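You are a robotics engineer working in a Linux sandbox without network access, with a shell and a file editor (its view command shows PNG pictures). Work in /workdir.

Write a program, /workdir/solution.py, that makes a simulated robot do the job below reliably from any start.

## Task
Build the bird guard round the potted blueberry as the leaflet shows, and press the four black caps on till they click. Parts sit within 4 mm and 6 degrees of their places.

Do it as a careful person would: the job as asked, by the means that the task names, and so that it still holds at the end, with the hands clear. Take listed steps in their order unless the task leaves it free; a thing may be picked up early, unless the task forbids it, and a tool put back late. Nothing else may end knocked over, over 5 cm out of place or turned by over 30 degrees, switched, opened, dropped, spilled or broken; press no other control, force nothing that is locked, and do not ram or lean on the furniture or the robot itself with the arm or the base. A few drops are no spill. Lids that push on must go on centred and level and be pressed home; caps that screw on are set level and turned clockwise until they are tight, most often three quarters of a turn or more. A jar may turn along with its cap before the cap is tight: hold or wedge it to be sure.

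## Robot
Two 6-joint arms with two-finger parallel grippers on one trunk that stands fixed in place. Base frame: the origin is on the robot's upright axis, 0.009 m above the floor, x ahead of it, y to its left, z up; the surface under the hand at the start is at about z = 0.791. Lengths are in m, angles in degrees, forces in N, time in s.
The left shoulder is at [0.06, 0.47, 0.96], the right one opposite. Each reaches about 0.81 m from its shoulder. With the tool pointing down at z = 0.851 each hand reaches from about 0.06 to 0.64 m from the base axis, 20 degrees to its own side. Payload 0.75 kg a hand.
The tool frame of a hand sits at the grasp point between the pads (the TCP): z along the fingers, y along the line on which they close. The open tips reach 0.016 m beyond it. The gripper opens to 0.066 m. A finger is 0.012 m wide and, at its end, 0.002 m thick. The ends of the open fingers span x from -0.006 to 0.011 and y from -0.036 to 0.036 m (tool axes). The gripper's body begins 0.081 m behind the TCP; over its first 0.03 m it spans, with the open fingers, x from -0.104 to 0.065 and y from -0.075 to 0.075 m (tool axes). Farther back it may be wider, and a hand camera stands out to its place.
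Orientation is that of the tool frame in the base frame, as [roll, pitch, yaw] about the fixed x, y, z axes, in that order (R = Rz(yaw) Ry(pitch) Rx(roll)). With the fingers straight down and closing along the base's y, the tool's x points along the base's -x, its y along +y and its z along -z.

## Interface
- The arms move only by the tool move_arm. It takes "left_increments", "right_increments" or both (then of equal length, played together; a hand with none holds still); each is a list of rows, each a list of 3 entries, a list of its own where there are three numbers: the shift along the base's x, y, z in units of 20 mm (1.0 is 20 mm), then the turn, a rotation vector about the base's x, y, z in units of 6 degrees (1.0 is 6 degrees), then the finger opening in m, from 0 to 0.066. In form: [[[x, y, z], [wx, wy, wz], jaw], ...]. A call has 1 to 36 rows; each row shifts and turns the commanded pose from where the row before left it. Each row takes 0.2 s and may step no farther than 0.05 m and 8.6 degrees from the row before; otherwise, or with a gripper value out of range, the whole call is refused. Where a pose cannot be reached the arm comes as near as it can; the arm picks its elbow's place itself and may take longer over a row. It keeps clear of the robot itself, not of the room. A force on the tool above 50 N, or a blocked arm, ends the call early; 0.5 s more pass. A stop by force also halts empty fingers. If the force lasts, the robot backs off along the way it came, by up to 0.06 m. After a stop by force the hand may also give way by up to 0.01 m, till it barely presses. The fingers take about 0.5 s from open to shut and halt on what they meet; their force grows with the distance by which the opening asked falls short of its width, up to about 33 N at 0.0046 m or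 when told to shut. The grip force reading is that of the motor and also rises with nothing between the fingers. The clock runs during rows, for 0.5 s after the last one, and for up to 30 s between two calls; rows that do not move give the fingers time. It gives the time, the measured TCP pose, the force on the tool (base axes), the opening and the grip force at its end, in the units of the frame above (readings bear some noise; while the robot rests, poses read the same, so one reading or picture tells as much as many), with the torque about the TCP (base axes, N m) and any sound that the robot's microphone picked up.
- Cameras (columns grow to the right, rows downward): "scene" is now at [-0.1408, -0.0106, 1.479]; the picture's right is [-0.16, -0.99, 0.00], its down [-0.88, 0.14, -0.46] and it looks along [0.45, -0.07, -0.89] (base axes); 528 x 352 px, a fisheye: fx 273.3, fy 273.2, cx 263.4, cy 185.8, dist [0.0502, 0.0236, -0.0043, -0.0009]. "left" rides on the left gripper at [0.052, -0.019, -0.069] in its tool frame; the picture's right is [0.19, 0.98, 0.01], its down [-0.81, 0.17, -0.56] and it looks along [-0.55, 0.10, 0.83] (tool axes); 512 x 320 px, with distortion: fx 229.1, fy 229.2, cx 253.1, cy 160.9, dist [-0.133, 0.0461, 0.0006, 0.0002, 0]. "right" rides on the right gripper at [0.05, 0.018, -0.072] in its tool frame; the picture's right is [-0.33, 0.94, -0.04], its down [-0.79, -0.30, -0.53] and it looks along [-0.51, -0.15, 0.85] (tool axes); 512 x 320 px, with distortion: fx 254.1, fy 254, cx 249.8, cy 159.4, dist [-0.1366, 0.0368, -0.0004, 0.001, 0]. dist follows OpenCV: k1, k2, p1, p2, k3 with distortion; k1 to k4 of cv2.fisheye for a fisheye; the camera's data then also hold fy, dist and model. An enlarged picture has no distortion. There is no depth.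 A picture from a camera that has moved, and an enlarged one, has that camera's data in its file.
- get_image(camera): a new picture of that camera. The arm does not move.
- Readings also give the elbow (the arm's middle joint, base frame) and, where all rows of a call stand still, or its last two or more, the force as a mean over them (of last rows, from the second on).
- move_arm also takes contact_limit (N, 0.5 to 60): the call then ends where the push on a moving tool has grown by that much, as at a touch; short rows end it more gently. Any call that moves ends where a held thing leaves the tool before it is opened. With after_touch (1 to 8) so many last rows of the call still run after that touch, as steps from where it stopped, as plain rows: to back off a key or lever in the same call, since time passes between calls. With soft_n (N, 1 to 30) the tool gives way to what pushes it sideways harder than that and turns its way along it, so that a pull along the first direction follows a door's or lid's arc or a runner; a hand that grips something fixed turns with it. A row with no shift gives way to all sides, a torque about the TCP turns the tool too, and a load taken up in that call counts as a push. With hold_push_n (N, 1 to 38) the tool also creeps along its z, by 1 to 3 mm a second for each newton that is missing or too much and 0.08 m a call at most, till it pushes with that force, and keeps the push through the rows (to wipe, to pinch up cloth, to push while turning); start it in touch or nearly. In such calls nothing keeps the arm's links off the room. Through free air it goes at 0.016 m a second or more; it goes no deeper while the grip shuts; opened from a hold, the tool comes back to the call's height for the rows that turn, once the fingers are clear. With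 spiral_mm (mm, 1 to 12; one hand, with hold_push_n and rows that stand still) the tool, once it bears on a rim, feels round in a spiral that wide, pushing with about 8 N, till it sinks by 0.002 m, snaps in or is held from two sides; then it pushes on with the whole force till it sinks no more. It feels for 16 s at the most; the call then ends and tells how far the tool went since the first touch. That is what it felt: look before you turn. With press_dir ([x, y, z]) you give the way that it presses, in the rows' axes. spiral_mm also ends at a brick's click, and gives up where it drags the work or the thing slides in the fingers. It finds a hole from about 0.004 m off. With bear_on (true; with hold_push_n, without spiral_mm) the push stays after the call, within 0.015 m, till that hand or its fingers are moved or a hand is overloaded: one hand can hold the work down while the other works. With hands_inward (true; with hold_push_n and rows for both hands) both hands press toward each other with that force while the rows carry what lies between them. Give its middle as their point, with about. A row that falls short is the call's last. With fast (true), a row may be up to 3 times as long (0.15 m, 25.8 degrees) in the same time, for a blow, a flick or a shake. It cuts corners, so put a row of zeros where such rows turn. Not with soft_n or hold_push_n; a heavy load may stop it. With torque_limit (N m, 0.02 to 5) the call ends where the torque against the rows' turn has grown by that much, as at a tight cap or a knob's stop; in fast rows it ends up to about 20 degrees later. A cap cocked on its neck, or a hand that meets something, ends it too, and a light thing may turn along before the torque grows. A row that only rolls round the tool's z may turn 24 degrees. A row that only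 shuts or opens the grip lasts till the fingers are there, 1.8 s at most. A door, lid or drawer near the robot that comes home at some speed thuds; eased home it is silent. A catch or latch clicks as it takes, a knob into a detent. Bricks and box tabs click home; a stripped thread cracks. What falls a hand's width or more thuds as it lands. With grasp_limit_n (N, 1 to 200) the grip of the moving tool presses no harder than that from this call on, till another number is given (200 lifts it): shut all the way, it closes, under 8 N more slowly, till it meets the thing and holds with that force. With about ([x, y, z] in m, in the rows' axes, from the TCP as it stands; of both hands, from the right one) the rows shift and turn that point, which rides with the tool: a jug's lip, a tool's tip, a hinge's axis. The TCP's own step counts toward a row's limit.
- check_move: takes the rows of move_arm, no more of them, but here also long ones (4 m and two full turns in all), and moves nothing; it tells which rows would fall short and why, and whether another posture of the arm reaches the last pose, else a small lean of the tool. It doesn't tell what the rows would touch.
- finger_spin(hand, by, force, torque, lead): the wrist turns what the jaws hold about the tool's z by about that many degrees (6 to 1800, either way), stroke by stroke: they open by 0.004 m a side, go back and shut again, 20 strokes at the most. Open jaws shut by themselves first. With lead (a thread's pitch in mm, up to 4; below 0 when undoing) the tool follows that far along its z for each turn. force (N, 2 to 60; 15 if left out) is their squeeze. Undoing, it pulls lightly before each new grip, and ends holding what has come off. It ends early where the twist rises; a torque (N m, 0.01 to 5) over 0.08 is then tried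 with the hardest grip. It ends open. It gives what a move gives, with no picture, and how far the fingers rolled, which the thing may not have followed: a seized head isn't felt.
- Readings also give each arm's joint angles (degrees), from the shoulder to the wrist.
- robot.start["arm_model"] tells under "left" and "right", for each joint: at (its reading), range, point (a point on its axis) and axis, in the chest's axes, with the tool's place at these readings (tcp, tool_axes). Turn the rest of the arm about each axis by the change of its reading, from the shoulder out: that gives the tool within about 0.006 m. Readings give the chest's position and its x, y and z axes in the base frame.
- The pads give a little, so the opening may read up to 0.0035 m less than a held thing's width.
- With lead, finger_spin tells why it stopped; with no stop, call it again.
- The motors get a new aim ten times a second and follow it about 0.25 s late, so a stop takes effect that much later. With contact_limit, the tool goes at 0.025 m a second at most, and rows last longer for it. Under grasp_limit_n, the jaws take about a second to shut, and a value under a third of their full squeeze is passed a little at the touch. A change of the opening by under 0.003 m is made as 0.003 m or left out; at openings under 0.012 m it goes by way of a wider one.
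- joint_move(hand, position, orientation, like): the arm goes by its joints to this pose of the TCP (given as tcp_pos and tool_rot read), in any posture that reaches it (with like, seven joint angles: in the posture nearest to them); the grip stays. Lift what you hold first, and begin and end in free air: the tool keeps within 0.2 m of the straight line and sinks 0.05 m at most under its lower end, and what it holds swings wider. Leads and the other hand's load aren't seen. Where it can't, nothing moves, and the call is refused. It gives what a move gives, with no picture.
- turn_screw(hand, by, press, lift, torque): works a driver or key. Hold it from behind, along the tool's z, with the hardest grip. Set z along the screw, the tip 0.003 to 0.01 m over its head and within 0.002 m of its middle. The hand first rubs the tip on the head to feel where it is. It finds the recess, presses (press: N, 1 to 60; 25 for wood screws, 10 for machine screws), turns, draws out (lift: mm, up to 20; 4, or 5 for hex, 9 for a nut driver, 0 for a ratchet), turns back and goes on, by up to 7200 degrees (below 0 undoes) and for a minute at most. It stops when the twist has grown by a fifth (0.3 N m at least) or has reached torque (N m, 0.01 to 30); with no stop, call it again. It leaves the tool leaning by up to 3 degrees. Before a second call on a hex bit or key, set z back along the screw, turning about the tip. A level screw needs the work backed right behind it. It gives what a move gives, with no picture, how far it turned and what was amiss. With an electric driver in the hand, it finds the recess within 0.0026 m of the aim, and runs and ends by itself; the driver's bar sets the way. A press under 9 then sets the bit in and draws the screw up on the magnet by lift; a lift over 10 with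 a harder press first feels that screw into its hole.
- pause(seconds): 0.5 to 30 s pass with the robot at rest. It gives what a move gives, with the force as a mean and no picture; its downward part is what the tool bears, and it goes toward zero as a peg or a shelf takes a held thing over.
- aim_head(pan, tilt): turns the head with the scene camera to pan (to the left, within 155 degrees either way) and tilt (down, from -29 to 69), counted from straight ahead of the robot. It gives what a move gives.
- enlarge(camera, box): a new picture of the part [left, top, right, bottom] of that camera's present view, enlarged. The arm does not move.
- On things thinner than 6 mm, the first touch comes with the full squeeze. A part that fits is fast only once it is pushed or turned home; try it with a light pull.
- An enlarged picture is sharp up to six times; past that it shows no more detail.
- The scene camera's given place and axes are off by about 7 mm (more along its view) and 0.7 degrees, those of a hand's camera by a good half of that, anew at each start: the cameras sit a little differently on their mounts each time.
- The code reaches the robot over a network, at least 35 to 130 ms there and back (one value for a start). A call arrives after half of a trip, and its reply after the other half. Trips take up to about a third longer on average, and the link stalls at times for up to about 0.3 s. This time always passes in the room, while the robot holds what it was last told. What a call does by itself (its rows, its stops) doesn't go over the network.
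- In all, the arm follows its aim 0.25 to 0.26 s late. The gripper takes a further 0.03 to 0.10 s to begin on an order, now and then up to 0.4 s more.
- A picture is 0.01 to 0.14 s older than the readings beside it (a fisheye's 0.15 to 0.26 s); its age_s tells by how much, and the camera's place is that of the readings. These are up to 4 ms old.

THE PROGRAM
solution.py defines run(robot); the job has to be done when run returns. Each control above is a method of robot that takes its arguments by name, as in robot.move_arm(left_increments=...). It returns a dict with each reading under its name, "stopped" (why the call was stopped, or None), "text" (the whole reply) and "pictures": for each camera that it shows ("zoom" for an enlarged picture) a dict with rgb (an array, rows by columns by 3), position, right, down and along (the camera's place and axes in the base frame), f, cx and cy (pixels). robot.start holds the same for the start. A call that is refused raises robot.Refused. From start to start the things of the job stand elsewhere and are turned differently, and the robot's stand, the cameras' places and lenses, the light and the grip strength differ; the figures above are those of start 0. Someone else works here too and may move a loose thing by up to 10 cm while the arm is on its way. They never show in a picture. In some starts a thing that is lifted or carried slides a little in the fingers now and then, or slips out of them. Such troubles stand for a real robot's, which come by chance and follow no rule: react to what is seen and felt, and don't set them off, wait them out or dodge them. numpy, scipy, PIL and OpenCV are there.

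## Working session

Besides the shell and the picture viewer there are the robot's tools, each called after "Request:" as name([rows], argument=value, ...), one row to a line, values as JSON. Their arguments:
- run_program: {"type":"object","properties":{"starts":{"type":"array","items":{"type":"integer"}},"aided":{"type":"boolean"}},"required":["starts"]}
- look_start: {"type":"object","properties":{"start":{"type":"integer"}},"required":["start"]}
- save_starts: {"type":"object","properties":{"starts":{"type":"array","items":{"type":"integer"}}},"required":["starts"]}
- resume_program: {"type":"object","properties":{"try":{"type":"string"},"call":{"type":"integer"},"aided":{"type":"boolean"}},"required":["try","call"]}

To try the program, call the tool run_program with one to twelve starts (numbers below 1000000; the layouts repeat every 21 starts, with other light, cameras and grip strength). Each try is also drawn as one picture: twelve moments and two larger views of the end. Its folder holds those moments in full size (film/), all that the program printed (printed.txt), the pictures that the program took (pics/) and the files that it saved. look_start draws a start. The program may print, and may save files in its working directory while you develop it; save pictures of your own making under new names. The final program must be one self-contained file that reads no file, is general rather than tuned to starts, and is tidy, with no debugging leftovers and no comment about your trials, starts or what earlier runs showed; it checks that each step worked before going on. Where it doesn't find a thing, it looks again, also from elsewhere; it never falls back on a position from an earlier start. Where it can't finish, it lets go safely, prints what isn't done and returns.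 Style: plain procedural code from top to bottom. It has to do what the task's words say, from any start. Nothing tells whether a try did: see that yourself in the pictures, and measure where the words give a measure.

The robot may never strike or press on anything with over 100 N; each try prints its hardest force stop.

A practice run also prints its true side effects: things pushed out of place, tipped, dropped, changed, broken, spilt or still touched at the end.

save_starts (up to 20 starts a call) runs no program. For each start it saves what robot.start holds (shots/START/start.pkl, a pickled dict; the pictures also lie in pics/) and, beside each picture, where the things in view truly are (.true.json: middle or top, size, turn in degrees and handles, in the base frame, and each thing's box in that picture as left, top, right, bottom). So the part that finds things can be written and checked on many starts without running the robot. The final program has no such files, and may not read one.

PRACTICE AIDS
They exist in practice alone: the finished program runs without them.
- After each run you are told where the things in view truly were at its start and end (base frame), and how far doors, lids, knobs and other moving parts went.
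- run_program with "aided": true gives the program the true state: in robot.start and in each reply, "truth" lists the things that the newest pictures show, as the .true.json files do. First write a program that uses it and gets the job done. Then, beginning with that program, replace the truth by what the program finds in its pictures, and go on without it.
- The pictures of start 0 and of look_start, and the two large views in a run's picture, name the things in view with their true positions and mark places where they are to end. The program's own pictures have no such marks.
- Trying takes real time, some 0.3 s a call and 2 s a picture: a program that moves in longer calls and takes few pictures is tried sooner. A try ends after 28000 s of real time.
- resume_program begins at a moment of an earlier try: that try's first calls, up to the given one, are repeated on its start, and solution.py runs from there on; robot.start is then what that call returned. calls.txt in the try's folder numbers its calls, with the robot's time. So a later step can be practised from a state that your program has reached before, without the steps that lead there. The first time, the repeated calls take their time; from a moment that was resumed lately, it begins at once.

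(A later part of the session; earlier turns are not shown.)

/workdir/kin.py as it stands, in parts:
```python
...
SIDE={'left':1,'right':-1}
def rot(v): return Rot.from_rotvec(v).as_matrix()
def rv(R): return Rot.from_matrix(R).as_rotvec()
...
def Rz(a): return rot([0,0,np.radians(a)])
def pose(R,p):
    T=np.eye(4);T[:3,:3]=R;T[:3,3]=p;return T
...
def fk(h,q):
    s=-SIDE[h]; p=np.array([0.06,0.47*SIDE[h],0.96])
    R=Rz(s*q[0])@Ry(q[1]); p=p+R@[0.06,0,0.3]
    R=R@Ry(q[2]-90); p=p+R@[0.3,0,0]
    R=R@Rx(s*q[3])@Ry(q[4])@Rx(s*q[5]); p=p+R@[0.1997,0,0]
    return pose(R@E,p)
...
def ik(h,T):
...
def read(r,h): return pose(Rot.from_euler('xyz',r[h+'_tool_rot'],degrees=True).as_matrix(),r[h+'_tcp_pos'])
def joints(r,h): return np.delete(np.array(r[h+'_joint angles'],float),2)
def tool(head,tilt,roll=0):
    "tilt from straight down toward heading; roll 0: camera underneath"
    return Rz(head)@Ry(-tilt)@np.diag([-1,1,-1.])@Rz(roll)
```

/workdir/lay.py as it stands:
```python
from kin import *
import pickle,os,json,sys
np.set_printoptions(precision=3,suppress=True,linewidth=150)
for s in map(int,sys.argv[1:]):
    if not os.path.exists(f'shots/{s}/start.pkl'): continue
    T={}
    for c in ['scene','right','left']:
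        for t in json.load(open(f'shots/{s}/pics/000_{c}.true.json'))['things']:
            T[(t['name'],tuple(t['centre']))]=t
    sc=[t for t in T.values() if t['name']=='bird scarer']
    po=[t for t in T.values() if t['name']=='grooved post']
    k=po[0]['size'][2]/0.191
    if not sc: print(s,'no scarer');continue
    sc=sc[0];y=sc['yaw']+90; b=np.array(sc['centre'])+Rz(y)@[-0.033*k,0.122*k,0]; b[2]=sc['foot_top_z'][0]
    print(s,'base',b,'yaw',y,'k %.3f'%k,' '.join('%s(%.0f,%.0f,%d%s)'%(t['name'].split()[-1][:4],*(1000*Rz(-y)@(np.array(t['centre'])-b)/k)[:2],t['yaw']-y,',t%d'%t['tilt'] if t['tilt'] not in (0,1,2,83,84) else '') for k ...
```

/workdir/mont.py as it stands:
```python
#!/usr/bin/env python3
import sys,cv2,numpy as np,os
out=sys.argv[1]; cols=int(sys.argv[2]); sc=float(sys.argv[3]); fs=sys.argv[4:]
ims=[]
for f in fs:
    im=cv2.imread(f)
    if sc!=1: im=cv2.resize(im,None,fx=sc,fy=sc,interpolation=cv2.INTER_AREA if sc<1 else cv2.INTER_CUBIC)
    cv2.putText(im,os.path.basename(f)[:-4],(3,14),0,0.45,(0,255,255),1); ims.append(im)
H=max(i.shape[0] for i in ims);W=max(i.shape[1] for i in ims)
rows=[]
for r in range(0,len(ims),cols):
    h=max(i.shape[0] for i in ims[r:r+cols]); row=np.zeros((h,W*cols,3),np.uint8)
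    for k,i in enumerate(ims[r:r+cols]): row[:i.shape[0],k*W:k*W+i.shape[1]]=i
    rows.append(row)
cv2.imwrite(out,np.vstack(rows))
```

View /workdir/v/a.png

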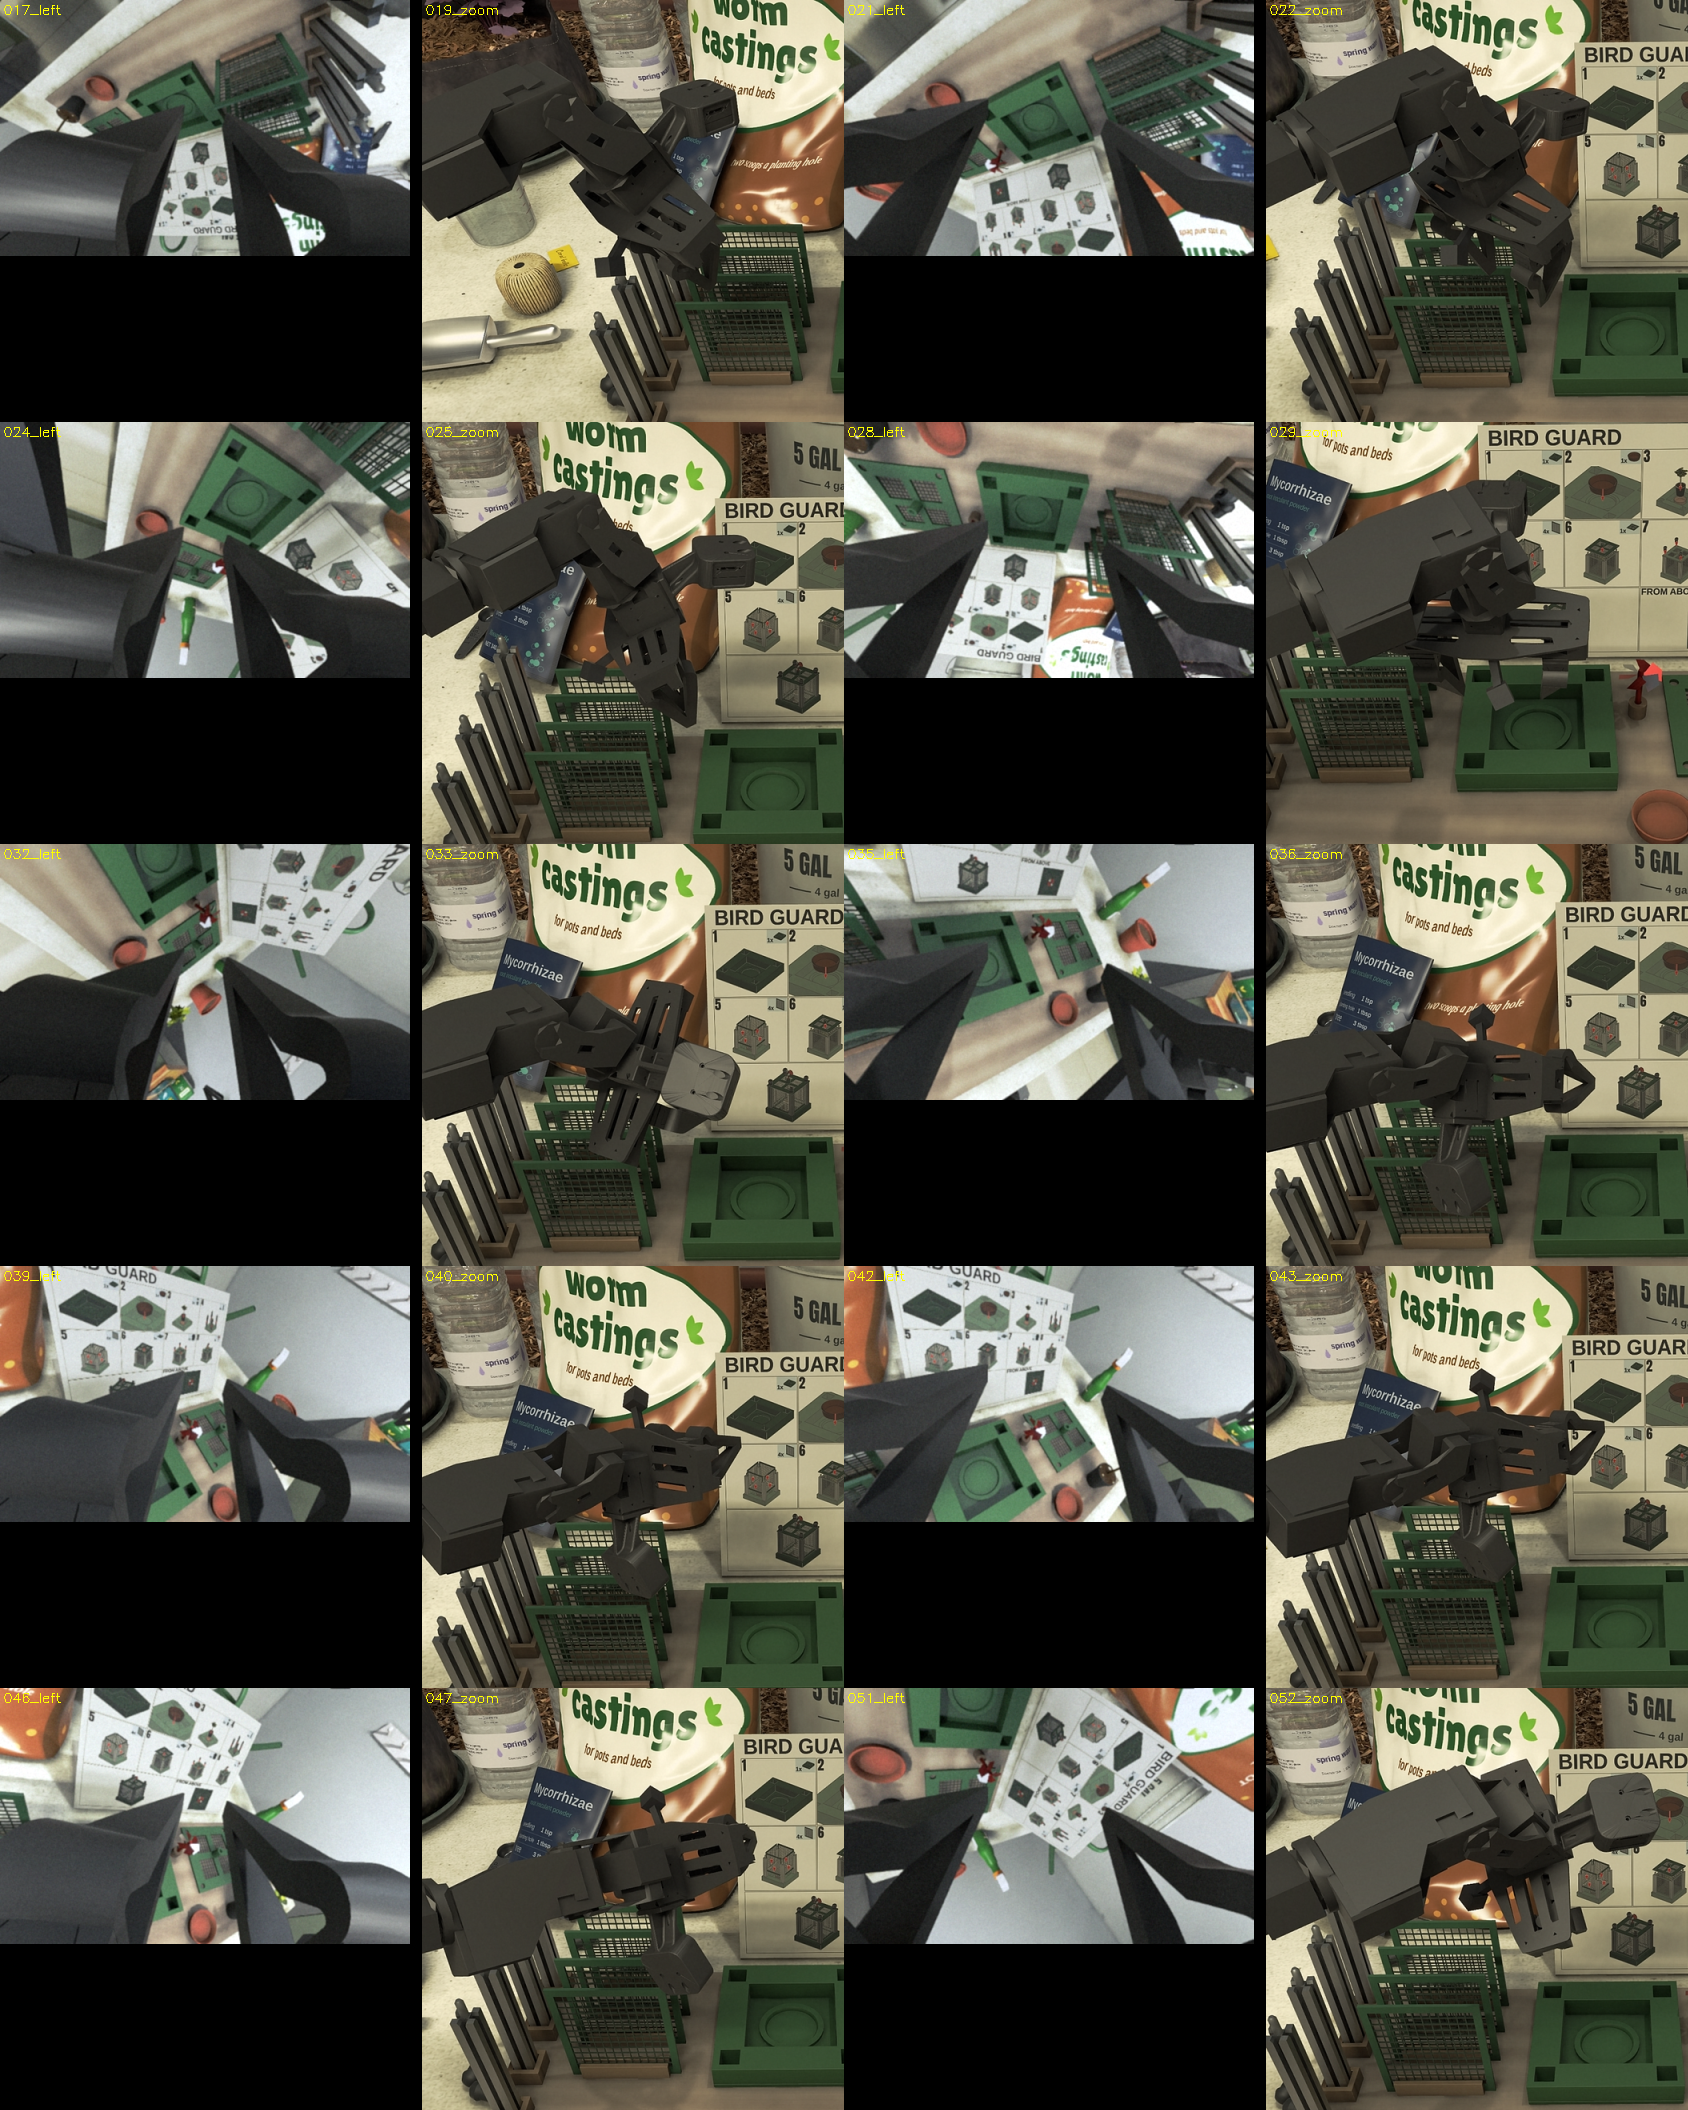

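```bash
cd /workdir
P=runs/007_start4/pics; ./mont.py v/a.png 3 1.1 $(ls $P/*.png | sed -n '5,10p')
```

```text
(no output)
```

View /workdir/v/a.png

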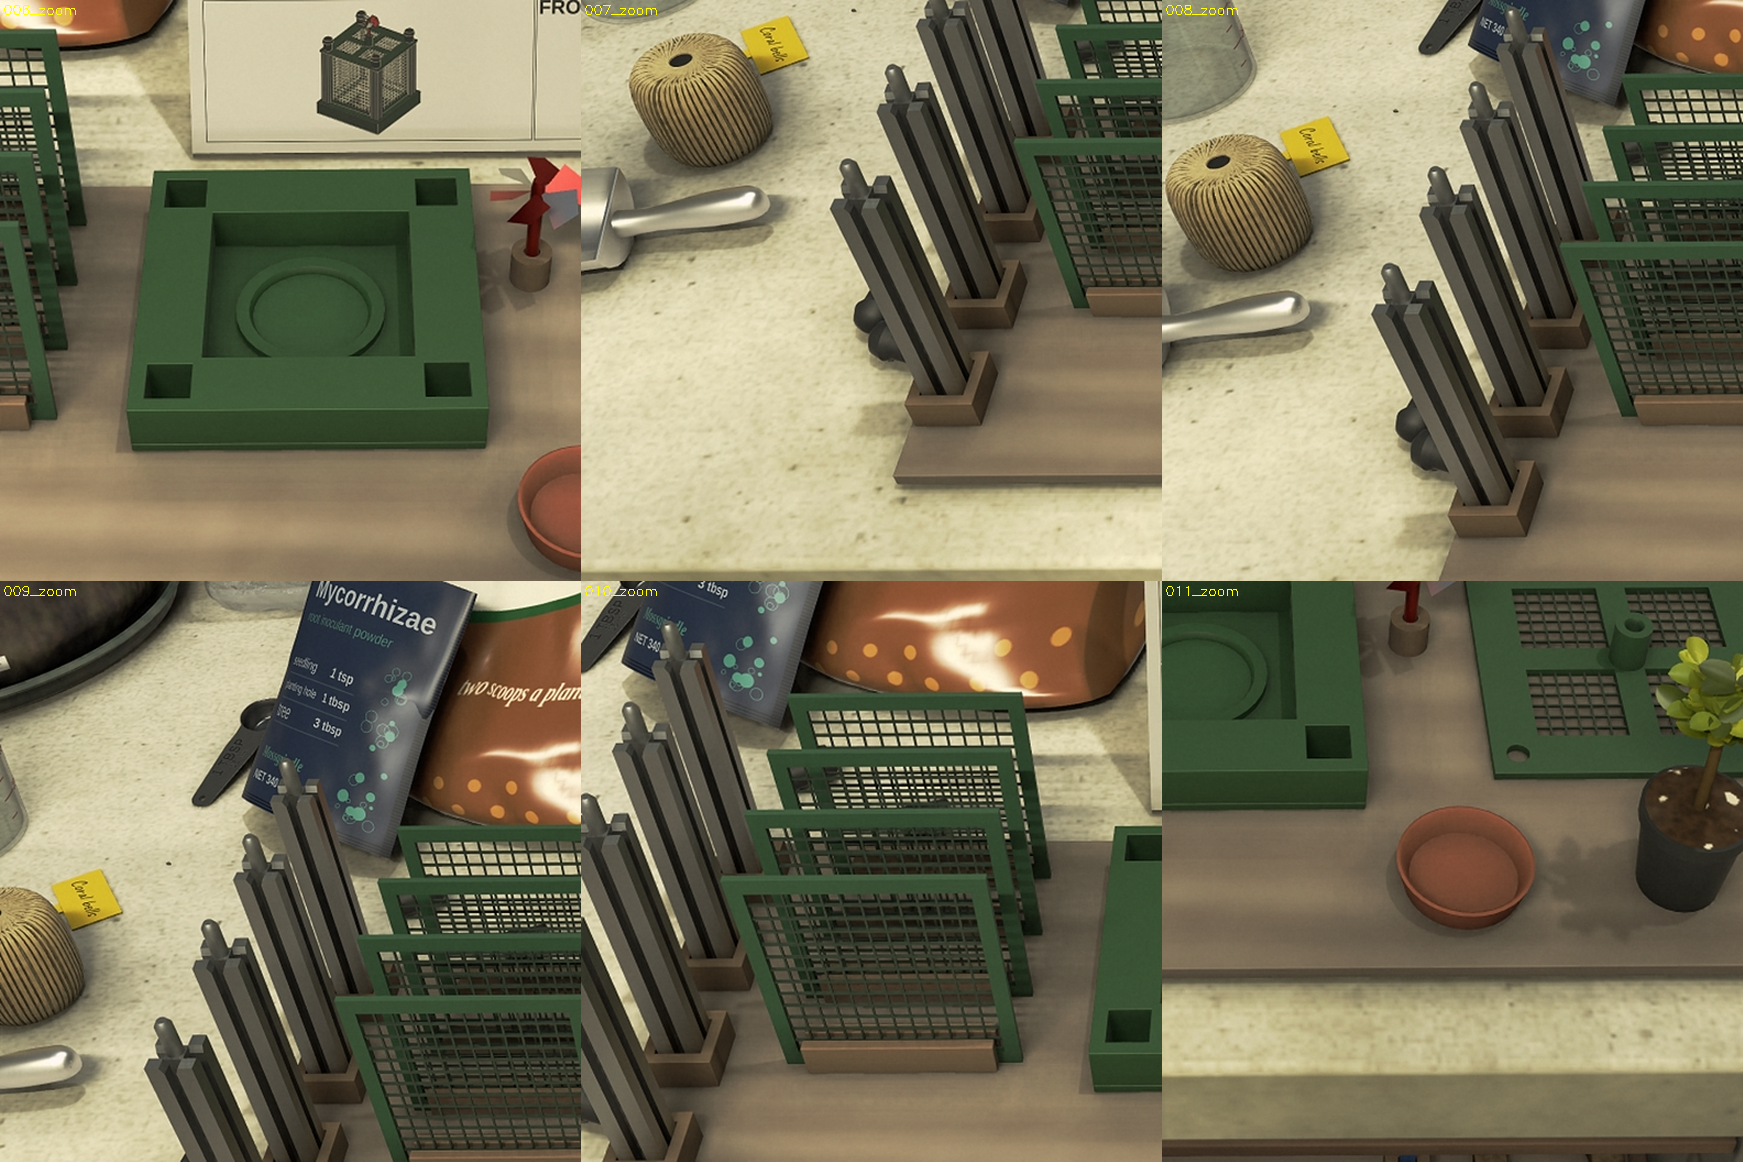

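```bash
cd /workdir && cat > vis.py <<'EOF'
import cv2
from scipy.spatial import ConvexHull
def inv(T): return pose(T[:3,:3].T,-T[:3,:3].T@T[:3,3])
def apply(T,P): return np.asarray(P)@T[:3,:3].T+T[:3,3]
def shift(x=0,y=0,z=0): return pose(np.eye(3),[x,y,z])
def nudge(T,d): return pose(rot(d[3:6])@T[:3,:3],T[:3,3]+d[:3])
def unit(v): return v/(np.linalg.norm(v,axis=-1,keepdims=True)+1e-12)
def camera_pose(pic):
    U,_,V=np.linalg.svd(np.array([pic['right'],pic['down'],pic['along']]).T)
    return pose(U@V,pic['position'])
def project(pic,P):
    xy=P[:,:2]/np.maximum(P[:,2:],1e-3); r2=(xy**2).sum(1,keepdims=True); k=pic.get('dist')
    if pic.get('model')=='fisheye':
        r=np.sqrt(r2)+1e-9; t=np.arctan(r); xy=xy*t*(1+k[0]*t**2+k[1]*t**4+k[2]*t**6+k[3]*t**8)/r
    elif k is not None:
        x,y=xy[:,:1],xy[:,1:]
        xy=xy*(1+k[0]*r2+k[1]*r2**2)+np.hstack([2*k[2]*x*y+k[3]*(r2+2*x*x),k[2]*(r2+2*y*y)+2*k[3]*x*y])
    return xy*[pic['f'],pic.get('fy',pic['f'])]+[pic['cx'],pic['cy']]
def corners(lo,hi): return np.array([[x,y,z] for x in (lo[0],hi[0]) for y in (lo[1],hi[1]) for z in (lo[2],hi[2])],float)
def solid(P): return np.unique(ConvexHull(P).equations.round(7),axis=0)
def hidden(eye,P,solids,grow):
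    out=np.zeros(len(P),bool)
    for S in solids:
        a=S[:,:3]@eye+S[:,3]-grow; b=P@S[:,:3].T+S[:,3]-grow
        t=a/np.where(np.abs(a-b)<1e-12,1e-12,a-b)
        enter=np.where(a>0,np.where(b>0,2,t),0).max(1); leave=np.where((a<=0)&(b>0),t,1).min(1)
        out|=enter<leave
    return out
def line(a,b,step):
    a,b=np.array(a,float),np.array(b,float); n=max(1,int(round(np.linalg.norm(b-a)/step)))
    return np.hstack([a+(b-a)*(np.arange(n)[:,None]+.5)/n,np.tile(unit(b-a),(n,1))])
def loop(P,step): return np.vstack([line(P[i-1],P[i],step) for i in range(len(P))])
def square(x,y,z,h,step): return loop([(x+h,y+h,z),(x-h,y+h,z),(x-h,y-h,z),(x+h,y-h,z)],step)
def circle(x,y,z,r,n):
    a=np.arange(n)*2*np.pi/n; c,s=np.cos(a),np.sin(a)
    return np.c_[x+r*c,y+r*s,z+0*a,-s,c,0*a]
def limbs(cones,eye):
    out=[np.zeros((0,6))]
    for r0,z0,r1,z1,n in cones:
        m=(r1-r0)/(z1-z0); c=(r0+m*(eye[2]-z0))/(np.hypot(*eye[:2])+1e-9)
        if abs(c)<0.98:
            for s in (1,-1):
                a=np.arctan2(eye[1],eye[0])+s*np.arccos(c); d=np.array([np.cos(a),np.sin(a)])
                out.append(line([*r0*d,z0],[*r1*d,z1],np.hypot(r1-r0,z1-z0)/n))
    return np.vstack(out)
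def prepare(pic):
    if 'img' not in pic: pic['img']=np.log(cv2.GaussianBlur(pic['rgb'].astype(np.float32),(0,0),0.8)+25)
    return pic['img']
def profiles(pic,uv,nrm,reach):
    img=prepare(pic); s=np.arange(-reach-1.5,reach+1.6,0.5); tan=nrm[:,::-1]*[1,-1]; acc=0
    for o in (-2,-1,0,1,2):
        m=(uv[:,None]+nrm[:,None]*s[None,:,None]+tan[:,None]*o).astype(np.float32)
        acc=acc+cv2.remap(img,m[...,0],m[...,1],cv2.INTER_LINEAR,borderMode=cv2.BORDER_REPLICATE)/5
    return s[1:-1],np.sqrt(((acc[:,2:]-acc[:,:-2])**2).mean(2))
def peaks(pic,uv,nrm,reach,floor=0.012):
    s,g=profiles(pic,uv,nrm,reach); a,b,c=g[:,:-2],g[:,1:-1],g[:,2:]
    ok=(b>=a)&(b>c)&(b>floor); off=s[1:-1]+0.25*(a-c)/np.minimum(a-2*b+c,-1e-9)
    score=np.where(ok,np.minimum(b,0.06)*np.exp(-0.5*(np.where(ok,off,0)/(0.6*reach))**2),0); i=score.argmax(1); r=np.arange(len(uv))
    return np.where(ok[r,i],off[r,i],0),np.where(ok[r,i],b[r,i],0)
def samples(pic,C,things):
    out=[]
    for i,(M,T,use) in enumerate(things):
        if not use: continue
        E=np.vstack([M['edges'],limbs(M.get('cones',[]),apply(inv(T),C[:3,3]))])
        W=apply(T,E[:,:3]); Q=apply(inv(C),W); uv=project(pic,Q); h,w=pic['rgb'].shape[:2]
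        d=project(pic,apply(inv(C)@T,E[:,:3]+1e-4*E[:,3:]))-uv
        ok=(Q[:,2]>0.02)&(uv>4).all(1)&(uv<[w-5,h-5]).all(1)&(np.abs(Q[:,:2]).max(1)<1.6*Q[:,2])
        for N,U,_ in things:
            j=np.flatnonzero(ok); ok[j]=~hidden(apply(inv(U),C[:3,3]),apply(inv(U),W[j]),N['solids'],N.get('grow',-0.0002))
        out.append((i,E[ok,:3],uv[ok],unit(d[ok])[:,::-1]*[1,-1]))
    return out
def fit(pics,scene,sigma,reaches=(8,5,3,2,2),x=None):
    "scene(x) -> list per picture of (camera pose, [(model,pose,use)])"
    sigma=np.array(sigma,float); x=np.zeros(len(sigma)) if x is None else x.copy()
    for reach in reaches:
        obs=[]
        for v,(pic,(C,things)) in enumerate(zip(pics,scene(x))):
            for i,P,uv,n in samples(pic,C,things):
                if len(P):
                    off,g=peaks(pic,uv,n,reach); obs.append((v,i,P,uv+n*off[:,None],n,g))
        def res(x):
            S=scene(x)
            return np.concatenate([((project(pics[v],apply(inv(S[v][0])@S[v][1][i][1],P))-t)*n).sum(1) for v,i,P,t,n,g in obs])
        g=np.concatenate([o[5] for o in obs]); r=res(x)
        J=np.array([(res(x+1e-3*s*e)-r)/1e-3 for s,e in zip(sigma,np.eye(len(x)))]).T; d=np.zeros(len(x))
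        for c in np.geomspace(reach/1.5,max(0.5,reach/6),8):
            w=np.minimum(g/0.05,1)/(1+((r+J@d)/c)**2)**2
            H=J.T@(J*w[:,None])+np.eye(len(x)); d=-np.linalg.solve(H,J.T@(w*r)+x/sigma)
        x+=d*sigma; r=r+J@d
    good=(g>0)&(np.abs(r)<1)
    return x,dict(share=good.mean(),n=len(r),rms=np.sqrt((r[good]**2).mean()),sd=np.sqrt(np.diag(np.linalg.inv(H)))*sigma)
def overlay(pic,C,things,sc=2,gain=1):
    im=cv2.resize(np.clip(255*(pic['rgb'][...,::-1]/255.)**(1/gain),0,255).astype(np.uint8),None,fx=sc,fy=sc,interpolation=cv2.INTER_CUBIC)
    for i,P,uv,n in samples(pic,C,things):
        if not len(P): continue
        off,g=peaks(pic,uv,n,2)
        for p,o,gg in zip(uv,off,g): cv2.circle(im,tuple(np.round(((p+.5)*sc-.5)*8).astype(int)),8,(0,255,255) if gg>0 and abs(o)<1 else (0,0,255),-1,cv2.LINE_AA,3)
    return im
EOF
cat > t1.py <<'EOF'
exec(open('kin.py').read());exec(open('vis.py').read())
import pickle
np.set_printoptions(precision=2,suppress=True,linewidth=170)
log=pickle.load(open('runs/007_start4/log.pkl','rb')); L={l['tag']:l for l in log}
def rect(pic,C,z,x0,x1,y0,y1,res):
    X,Y=np.meshgrid(np.arange(x1,x0,-res),np.arange(y1,y0,-res),indexing='ij')
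    uv=project(pic,apply(inv(C),np.c_[X.ravel(),Y.ravel(),0*X.ravel()+z])).astype(np.float32).reshape(*X.shape,2)
    return cv2.remap(pic['rgb'][...,::-1],uv[...,0],uv[...,1],cv2.INTER_CUBIC)
def hit(pic,C,uv,z):
    d=C[:3,:3]@[(uv[0]-pic['cx'])/pic['f'],(uv[1]-pic['cy'])/pic['f'],1]; return C[:3,3]+d*(z-C[2,3])/d[2]
if __name__=='__main__':
  p=L['base']['pic'];C=camera_pose(p)
  for uv in [(154,171),(469,169),(488,407),(127,410),(213,213),(409,212),(414,355),(202,357),(167,181),(207,180),(205,207),(165,207),(147,364),(192,364),(191,397),(144,397),(424,363),(470,363),(472,396),(425,396)]:
    print(uv,1000*(hit(p,C,np.array(uv)/1.1,.847)-[.527,.025,.815]))
EOF
python3 t1.py
```

```text
(154, 171) [82.19 83.15 32.  ]
(469, 169) [ 83.92 -97.57  32.  ]
(488, 407) [-94.14 -97.78  32.  ]
(127, 410) [-96.1   82.73  32.  ]
(213, 213) [47.15 47.44 32.  ]
(409, 212) [ 47.97 -62.13  32.  ]
(414, 355) [-59.25 -61.77  32.  ]
(202, 357) [-60.63  47.32  32.  ]
(167, 181) [73.69 75.07 32.  ]
(207, 180) [74.53 52.33 32.  ]
(205, 207) [52.05 52.19 32.  ]
(165, 207) [52.05 74.62 32.  ]
(147, 364) [-65.44  75.22  32.  ]
(192, 364) [-65.43  52.16  32.  ]
(191, 397) [-87.59  51.29  32.  ]
(144, 397) [-87.59  74.94  32.  ]
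(424, 363) [-64.74 -66.73  32.  ]
(470, 363) [-64.74 -90.31  32.  ]
(472, 396) [-86.92 -90.15  32.  ]
(425, 396) [-86.92 -66.49  32.  ]
```

```bash
cd /workdir && cat > t2.py <<'EOF'
exec(open('t1.py').read().split("if __name__")[0])
def base_model(d,step=0.005):
    o,pk,c,s,H,F,r0,r1,rh=d
    E=[square(0,0,H,o,step),square(0,0,H,pk,step),square(0,0,0,o,step),square(0,0,F,pk,step),circle(0,0,F+rh,r0,40),circle(0,0,F+rh,r1,40),circle(0,0,F,r0,40)]
    S=[]
    for i in range(4):
        R=pose(Rz(90*i),[0,0,0]); q=apply(R,[c,c,0])
        E+=[square(q[0],q[1],H,s,step*.6),line(apply(R,[o,o,0]),apply(R,[o,o,H]),step),line(apply(R,[pk,pk,F]),apply(R,[pk,pk,H]),step)]
        S+=[solid(apply(R,corners([pk,-o,0],[o,o,H])))]
    for i in range(12):
        S+=[solid([Rz(30*i+a)@[r,0,z] for a in (0,30) for r in (r0*1.04,r1) for z in (0,F+rh)])]
    S+=[solid(corners([-o,-o,0],[o,o,F]))]
    return dict(edges=np.vstack(E),solids=S)
def fingers(w):
    return dict(edges=np.zeros((0,6)),grow=0.003,solids=[solid([(x,s*(w/2+y),z) for x,y,z in [(-.006,0,.016),(.011,0,.016),(-.006,.003,.016),(.011,.003,.016),(-.03,0,-.05),(.032,0,-.05),(-.03,.03,-.05),(.032,.03,-.05),(-.03,0.01,-.08),(.032,0.01,-.08),(-.03,.05,-.08),(.032,.05,-.08)]]) for s in (1,-1)])
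def coarse(pic,C,things,ang=7):
    img=cv2.GaussianBlur(prepare(pic),(0,0),1.5); gx=cv2.Sobel(img,-1,1,0)/8;gy=cv2.Sobel(img,-1,0,1)/8
    S=samples(pic,C,things); W=np.vstack([apply(things[i][1],P) for i,P,_,_ in S]); n=np.vstack([s[3] for s in S]); best=[]
    if len(W)<60: return None
    g=np.radians(np.arange(-ang,ang+.1,0.7))
    for a in g:
      for b in g:
        for c in np.radians([-4,-2,0,2,4]):
          D=C@pose(rot([a,b,c]),[0,0,0]); uv=project(pic,apply(inv(D),W)).astype(np.float32)
          v=cv2.remap(gx,uv[:,:1],uv[:,1:],1)[:,0]*n[:,:1]+cv2.remap(gy,uv[:,:1],uv[:,1:],1)[:,0]*n[:,1:]
          best.append((np.minimum(np.linalg.norm(v,axis=1),0.08).mean(),D))
    return max(best,key=lambda b:b[0])[1]
D0=np.array([90.7,54.5,70.6,11.6,32,6,31,37.5,6])/1000
B=shift(.527,.025,.815)
if __name__=='__main__':
  p=L['base']['pic'];C=camera_pose(p);C[:3,3]+=[.006,.007,0]
  M0=base_model(D0)
  x,info=fit([p],lambda x:[(C,[(M0,nudge(B,x),1)])],[.01]*3+[.02]*3); print(x*1000,info)
  ims=[overlay(p,C,[(M0,nudge(B,x),1)],2)[250:890,:1024]]
  for l in log:
    h=l['cam']
    if h not in SIDE: continue
    p=l['pic'];C=camera_pose(p);T=read(l['state'],h);X=inv(T)@C;Fg=fingers(l['state'][h+'_gripper_width'])
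    C1=coarse(p,C,[(M0,B,1),(Fg,T,0)])
    if C1 is None: continue
    sc=lambda x:[(nudge(C1,x),[(M0,B,1),(Fg,nudge(C1,x)@inv(X),0)])]
    x,info=fit([p],sc,[.01]*3+[.04]*3,(6,4,3,2,2))
    T1=nudge(C1,x)@inv(X)
    print(l['tag'],'%.2f %d'%(info['share'],info['n']),'dp',1000*(T1-T)[:3,3],'dr',np.degrees(rv(T1[:3,:3]@T[:3,:3].T)),'tool',np.degrees(rv(T[:3,:3].T@T1[:3,:3])),joints(l['state'],h).round(),(1000*info['sd'][:3]).round(1))
    if l['tag'] in('left1','left3','left5','right1','right3'): ims.append(overlay(p,*sc(x)[0]))
  cv2.imwrite('v/a.png',cv2.resize(np.vstack([np.hstack(ims[i:i+2]) for i in (0,2,4)]),None,fx=.75,fy=.75,interpolation=cv2.INTER_AREA))
EOF
time python3 t2.py
```

```text
[-1.81 -0.35  1.51 -7.12 11.13  3.07] {'share': np.float64(0.7905759162303665), 'n': 573, 'rms': np.float64(0.3986263987334592), 'sd': array([0., 0., 0., 0., 0., 0.])}
left0 0.89 282 dp [-0.64 -0.96 12.15] dr [-0.41  1.21  5.51] tool [-0.76  0.55 -5.58] [42. -6. 92.  1. 75. -3.] [2.2 3.8 3.2]
left1 0.88 540 dp [-1.3  -4.98  6.36] dr [ 0.3  -0.18  5.85] tool [-1.36  0.08 -5.7 ] [48. 15. 71. -0. 84.  3.] [1.1 1.5 1.6]
left2 0.87 500 dp [-1.69 -3.16  5.95] dr [1.52 1.63 5.61] tool [-0.6   1.7  -5.76] [ 41.  21.  64.  13.  80. -40.] [1.1 1.  1.1]
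left3 0.88 579 dp [-0.78 -6.68  6.59] dr [-1.64 -1.    5.6 ] tool [-0.55 -1.22 -5.77] [ 60.  23.  61. -16.  84.  50.] [0.7 1.9 0.9]
left4 0.89 314 dp [-4.11  2.98  2.22] dr [-2.24  2.34  3.89] tool [-0.06  0.25 -5.06] [ 48.   8.  89.  -2.  40. -77.] [1.4 3.4 2.3]
left5 0.88 364 dp [ 0.77  1.24 -0.16] dr [-2.95  3.05  2.73] tool [-0.01 -0.05 -5.04] [  46.    6.   99.   -2.   18. -157.] [2.  2.7 1.3]
left6 0.88 112 dp [-0.4  -2.64  5.62] dr [-2.67  3.12  0.65] tool [-0.32 -0.62 -4.1 ] [  42.   10.   94.   -8.    2. -160.] [6.3 6.3 5.2]
left7 0.80 373 dp [ 1.1  -2.59  1.67] dr [-3.02  3.54  0.55] tool [-0.53 -0.75 -4.59] [  42.   10.   94.   -7.    2. -161.] [3.2 3.7 2.1]
left8 0.89 61 dp [-1.28 -0.99  7.25] dr [-3.38  2.51  1.39] tool [-0.06 -0.23 -4.43] [ 46.  10.  94. -57.  13. -98.] [8.  8.1 7.8]
left9 0.86 302 dp [-4.9   0.87  3.36] dr [-3.91  0.51  4.2 ] tool [-0.82 -0.34 -5.69] [ 54.  17.  67. -26.  61. -27.] [2.  3.6 1.7]
left10 0.89 305 dp [-7.45 -6.87  3.43] dr [-1.8   0.97  4.54] tool [-0.91 -1.37 -4.7 ] [44. 18. 67.  2. 54. 30.] [3.3 2.4 2.2]
left11 0.89 521 dp [-0.17 -2.01  4.  ] dr [-2.73  1.12  3.71] tool [ 1.08  0.11 -4.61] [  49.   22.   69.  -19.   42. -176.] [3.  2.8 0.9]
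left12 0.81 239 dp [3.03 2.93 9.32] dr [-4.37  2.1   2.5 ] tool [-0.9  0.9 -5.3] [  49.   22.   69.  -20.   42. -175.] [5.  5.1 1.7]
left13 0.87 445 dp [-0.52  2.4   3.46] dr [-2.72  1.04  4.33] tool [ 0.58  0.72 -5.13] [  49.   22.   69.  -16.   50. -137.] [2.7 2.8 0.9]
right0 0.89 365 dp [-2.33  5.76  5.65] dr [ 3.23  0.15 -1.3 ] tool [-1.85 -2.21  1.96] [42. -6. 91.  2. 76. -4.] [1.5 2.  2.4]
right1 0.89 541 dp [-2.83  5.93  2.23] dr [ 3.31  0.26 -1.27] tool [-2.28 -2.19  1.62] [47. 16. 69.  1. 86.  2.] [1.  1.  1.6]
right2 0.89 551 dp [0.03 4.68 3.23] dr [ 3.29  0.17 -1.64] tool [-0.2  -3.26  1.68] [ 41.  22.  62.  14.  83. -39.] [1.1 0.8 1.2]
right3 0.90 539 dp [-2.92  7.14 -0.71] dr [ 3.31  0.71 -0.67] tool [-2.97  0.08  1.76] [ 60.  23.  60. -14.  84.  49.] [0.6 1.4 1. ]
right4 0.84 310 dp [2.48 0.35 3.97] dr [ 4.14  0.52 -1.02] tool [ 2.24 -2.2   2.93] [ 48.   8.  87.  -2.  44. -76.] [1.6 2.8 2.4]
right5 0.82 466 dp [3.43 3.49 8.95] dr [ 3.15  0.61 -1.39] tool [0.87 1.54 3.02] [  47.    6.   98.   -7.   20. -152.] [1.8 1.5 1.4]
right6 0.86 155 dp [-1.14  3.33  9.05] dr [ 2.82 -0.16 -0.2 ] tool [0.64 1.91 2.  ] [  42.   10.   92.  -29.    1. -140.] [5.1 5.6 4.1]
right7 0.88 399 dp [ 2.83  0.99 10.76] dr [ 3.05  0.61 -0.35] tool [0.57 1.48 2.7 ] [  42.   10.   92.  -28.    1. -141.] [3.3 2.6 1.8]
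right8 1.00 66 dp [-0.03  6.27  0.4 ] dr [ 2.87 -0.45  1.21] tool [ 2.43 -0.38  1.96] [  54.   42.   14.  -46.   79. -116.] [8.6 8.3 4.9]
right9 0.88 323 dp [-3.07  8.13  5.99] dr [ 1.82 -0.93  1.  ] tool [1.64 1.01 1.21] [  52.   45.   13.  -46.   71. -136.] [5.7 4.3 1.7]
right10 0.85 220 dp [0.48 7.21 3.53] dr [ 2.41 -0.1   1.28] tool [ 2.26 -0.23  1.52] [  52.   43.   15.  -43.   75. -127.] [6.8 6.6 2.8]
right11 0.81 504 dp [-2.32 14.4   8.68] dr [ 1.13 -0.35  1.32] tool [1.74 0.03 0.37] [  52.   42.   16.  -43.   75. -126.] [5.2 3.6 1.6]
right12 0.86 186 dp [0.41 5.52 3.14] dr [ 2.28 -0.39  0.86] tool [1.89 0.12 1.59] [  52.   43.   14.  -43.   76. -127.] [7.3 6.8 3.4]
right13 0.84 502 dp [-0.76 10.1   6.63] dr [ 1.64 -0.32  1.14] tool [1.83 0.02 0.88] [  52.   43.   14.  -42.   76. -127.] [4.9 3.6 1.6]
real	0m7.218s
user	0m6.994s
sys	0m0.246s
```

View /workdir/v/a.png

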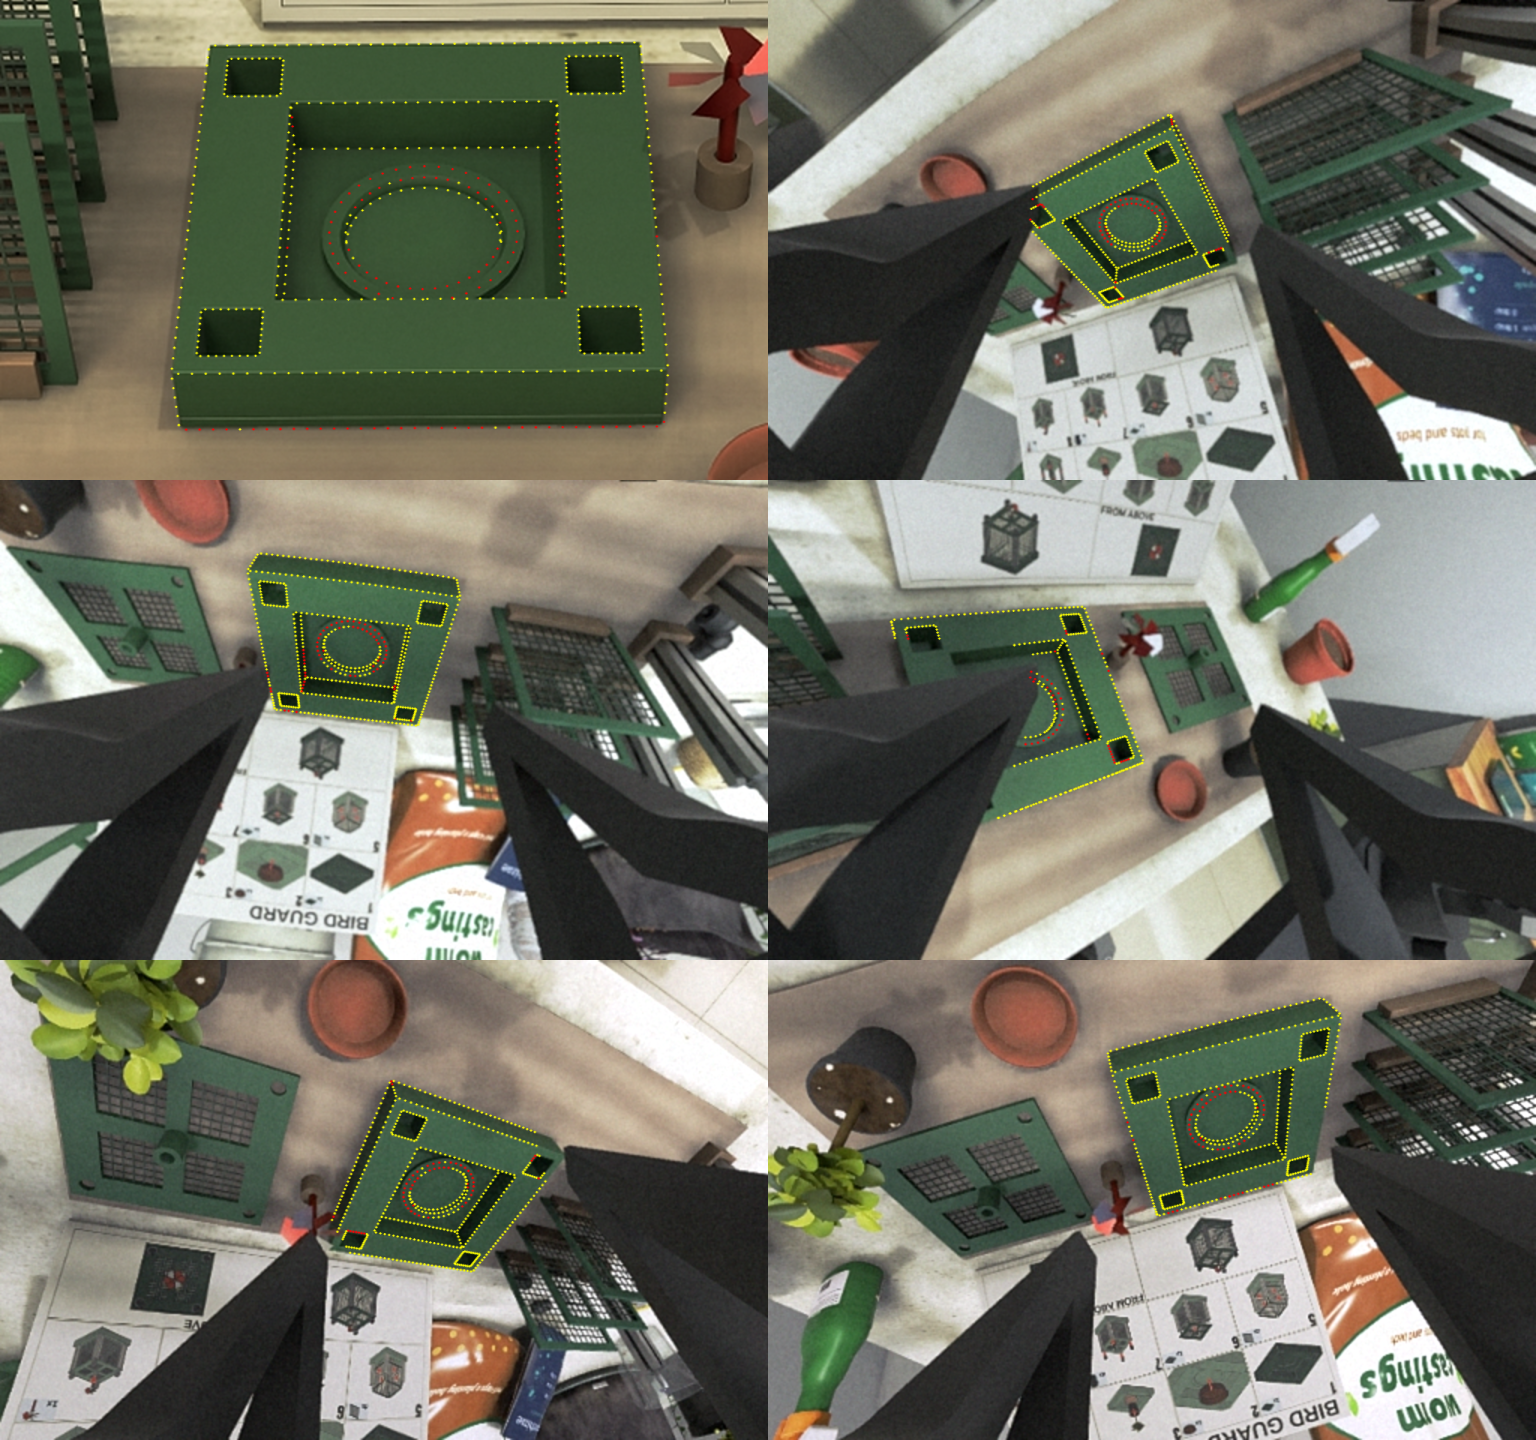

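```bash
cd /workdir && cat > devlib.py <<'EOF'
import pickle,time,os,sys
np.set_printoptions(precision=2,suppress=True,linewidth=170)
st={};cmd={};log=[]
def begin(rb):
    global robot
    robot=rb; st['r']=robot.start
    for h in SIDE: cmd[h]=read(robot.start,h); st['q'+h]=joints(robot.start,h); st['jaw'+h]=0.066
def state(): return {a:b for a,b in st['r'].items() if a not in('pictures','text','truth')}
def path(h,Ts,jaw=None,quiet=False,step=0.03,**kw):
    rows=[]
    if jaw is not None: st['jaw'+h]=jaw
    for T in Ts:
        d=T[:3,3]-cmd[h][:3,3]; w=np.degrees(rv(T[:3,:3]@cmd[h][:3,:3].T))
        n=int(max(np.linalg.norm(d)/step,np.linalg.norm(w)/7))+1
        rows+=[[list(d/n/.02),list(w/n/6),st['jaw'+h]]]*n; cmd[h]=T
    t0=time.time()
    for i in range(0,len(rows),36):
        r=robot.move_arm(**{h+'_increments':rows[i:i+36]},**kw); st['r']=r
        x=[l for l in r['text'].split('\n') if not l.startswith(('t:','left_','right_','left joints','right joints','chest','head'))]
        if x: print(x)
    Q=ik(h,cmd[h])
    if Q: st['q'+h]=min(Q,key=lambda q:np.abs(q-joints(r,h)).sum())
    log.append(dict(tag='move',cam=None,hand=h,cmd=cmd[h].copy(),qc=st['q'+h].copy(),state=state()))
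    M=read(r,h)
    if not quiet: print(h,r['t'],'p',1000*M[:3,3],'err',(1000*(M-cmd[h])[:3,3]).round(1),'dq',(joints(r,h)-st['q'+h]).round(1),'F',r[h+'_wrist_force'],'w',r[h+'_gripper_width'],r['stopped'],'wall %.1f'%(time.time()-t0))
    return r
def jq(h,q,jaw=None,**kw):
    q0=st['q'+h]; n=int(np.abs(q-q0).max()/5)+1
    return path(h,[fk(h,q0+(q-q0)*(i+1)/n) for i in range(n)],jaw,**kw)
def jm(h,T,jaw=None,**kw):
    Q=[q for q in ik(h,T) if q[4]>0]
    if not Q: print('no ik'); return False
    return jq(h,Q[0],jaw,**kw)
def keep(tag,r,cam):
    for k,p in r['pictures'].items(): log.append(dict(tag=tag,cam=cam,pic=p,state=state(),truth=r.get('truth'),qc={h:st['q'+h].copy() for h in SIDE}))
    return r
def wide(tag,cam):
    r=keep(tag,robot.get_image(camera=cam),cam)
    if cam=='scene': st['sc']=r['pictures']['scene']
    return r
def zoom(tag,cam,p,w=42):
    if cam=='scene': pic=st['sc'];C=camera_pose(pic)
    else: pic=robot.start['pictures'][cam];C=read(st['r'],cam)@inv(read(robot.start,cam))@camera_pose(pic)
    u=project(pic,apply(inv(C),np.array([p])))[0];H,W=pic['rgb'].shape[:2];u=np.clip(u,w,[W-w,H-w])
    return keep(tag,robot.enlarge(camera=cam,box=[int(u[0]-w),int(u[1]-w),int(u[0]+w),int(u[1]+w)]),cam)
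def tr(r,name): return [(t['centre'],t['yaw'],t['tilt']) for t in r['truth'] if name in t['name']]
def save(): pickle.dump(log,open('log.pkl','wb'))
EOF
cat > exp2.py <<'EOF'
def run(robot):
    begin(robot)
    for h in SIDE: path(h,[pose(tool(0,0),[0.3,0.5*SIDE[h],1.1])])
    robot.aim_head(pan=0,tilt=45); wide('wide','scene')
    B=[.527,.025,.84]
    h='right'
    jm(h,pose(tool(40,35),[.38,-.03,1.05]),0.0)
    path(h,[pose(tool(40,35),[.40,0.0,.848])])
    for i in range(9):
        path(h,[pose(tool(40,35),[.41+.006*i,0.0,.848])],step=0.003)
        if i%2==0: print(tr(zoom('push%d'%i,'scene',B),'guard'))
    path(h,[pose(tool(40,35),[.39,0.0,.85]),pose(tool(40,35),[.38,-.03,1.05])],0.066)
    print(tr(zoom('base2','scene',B),'guard'))
    jm(h,pose(tool(30,20),[.38,-.06,1.03]))
    q0=st['q'+h].copy(); print(q0)
    for j in range(6):
        a=[.6,1,1,2,2,2][j]
        for k in (2,1,0,-1,-2,-1,0,1,0):
            q=q0.copy();q[j]+=a*k; jq(h,q)
            if j in (0,3,4,5): zoom(f'id{j}',h,B,110)
    save()
EOF
cat kin.py vis.py devlib.py exp2.py > solution.py
```

```text
(no output)
```

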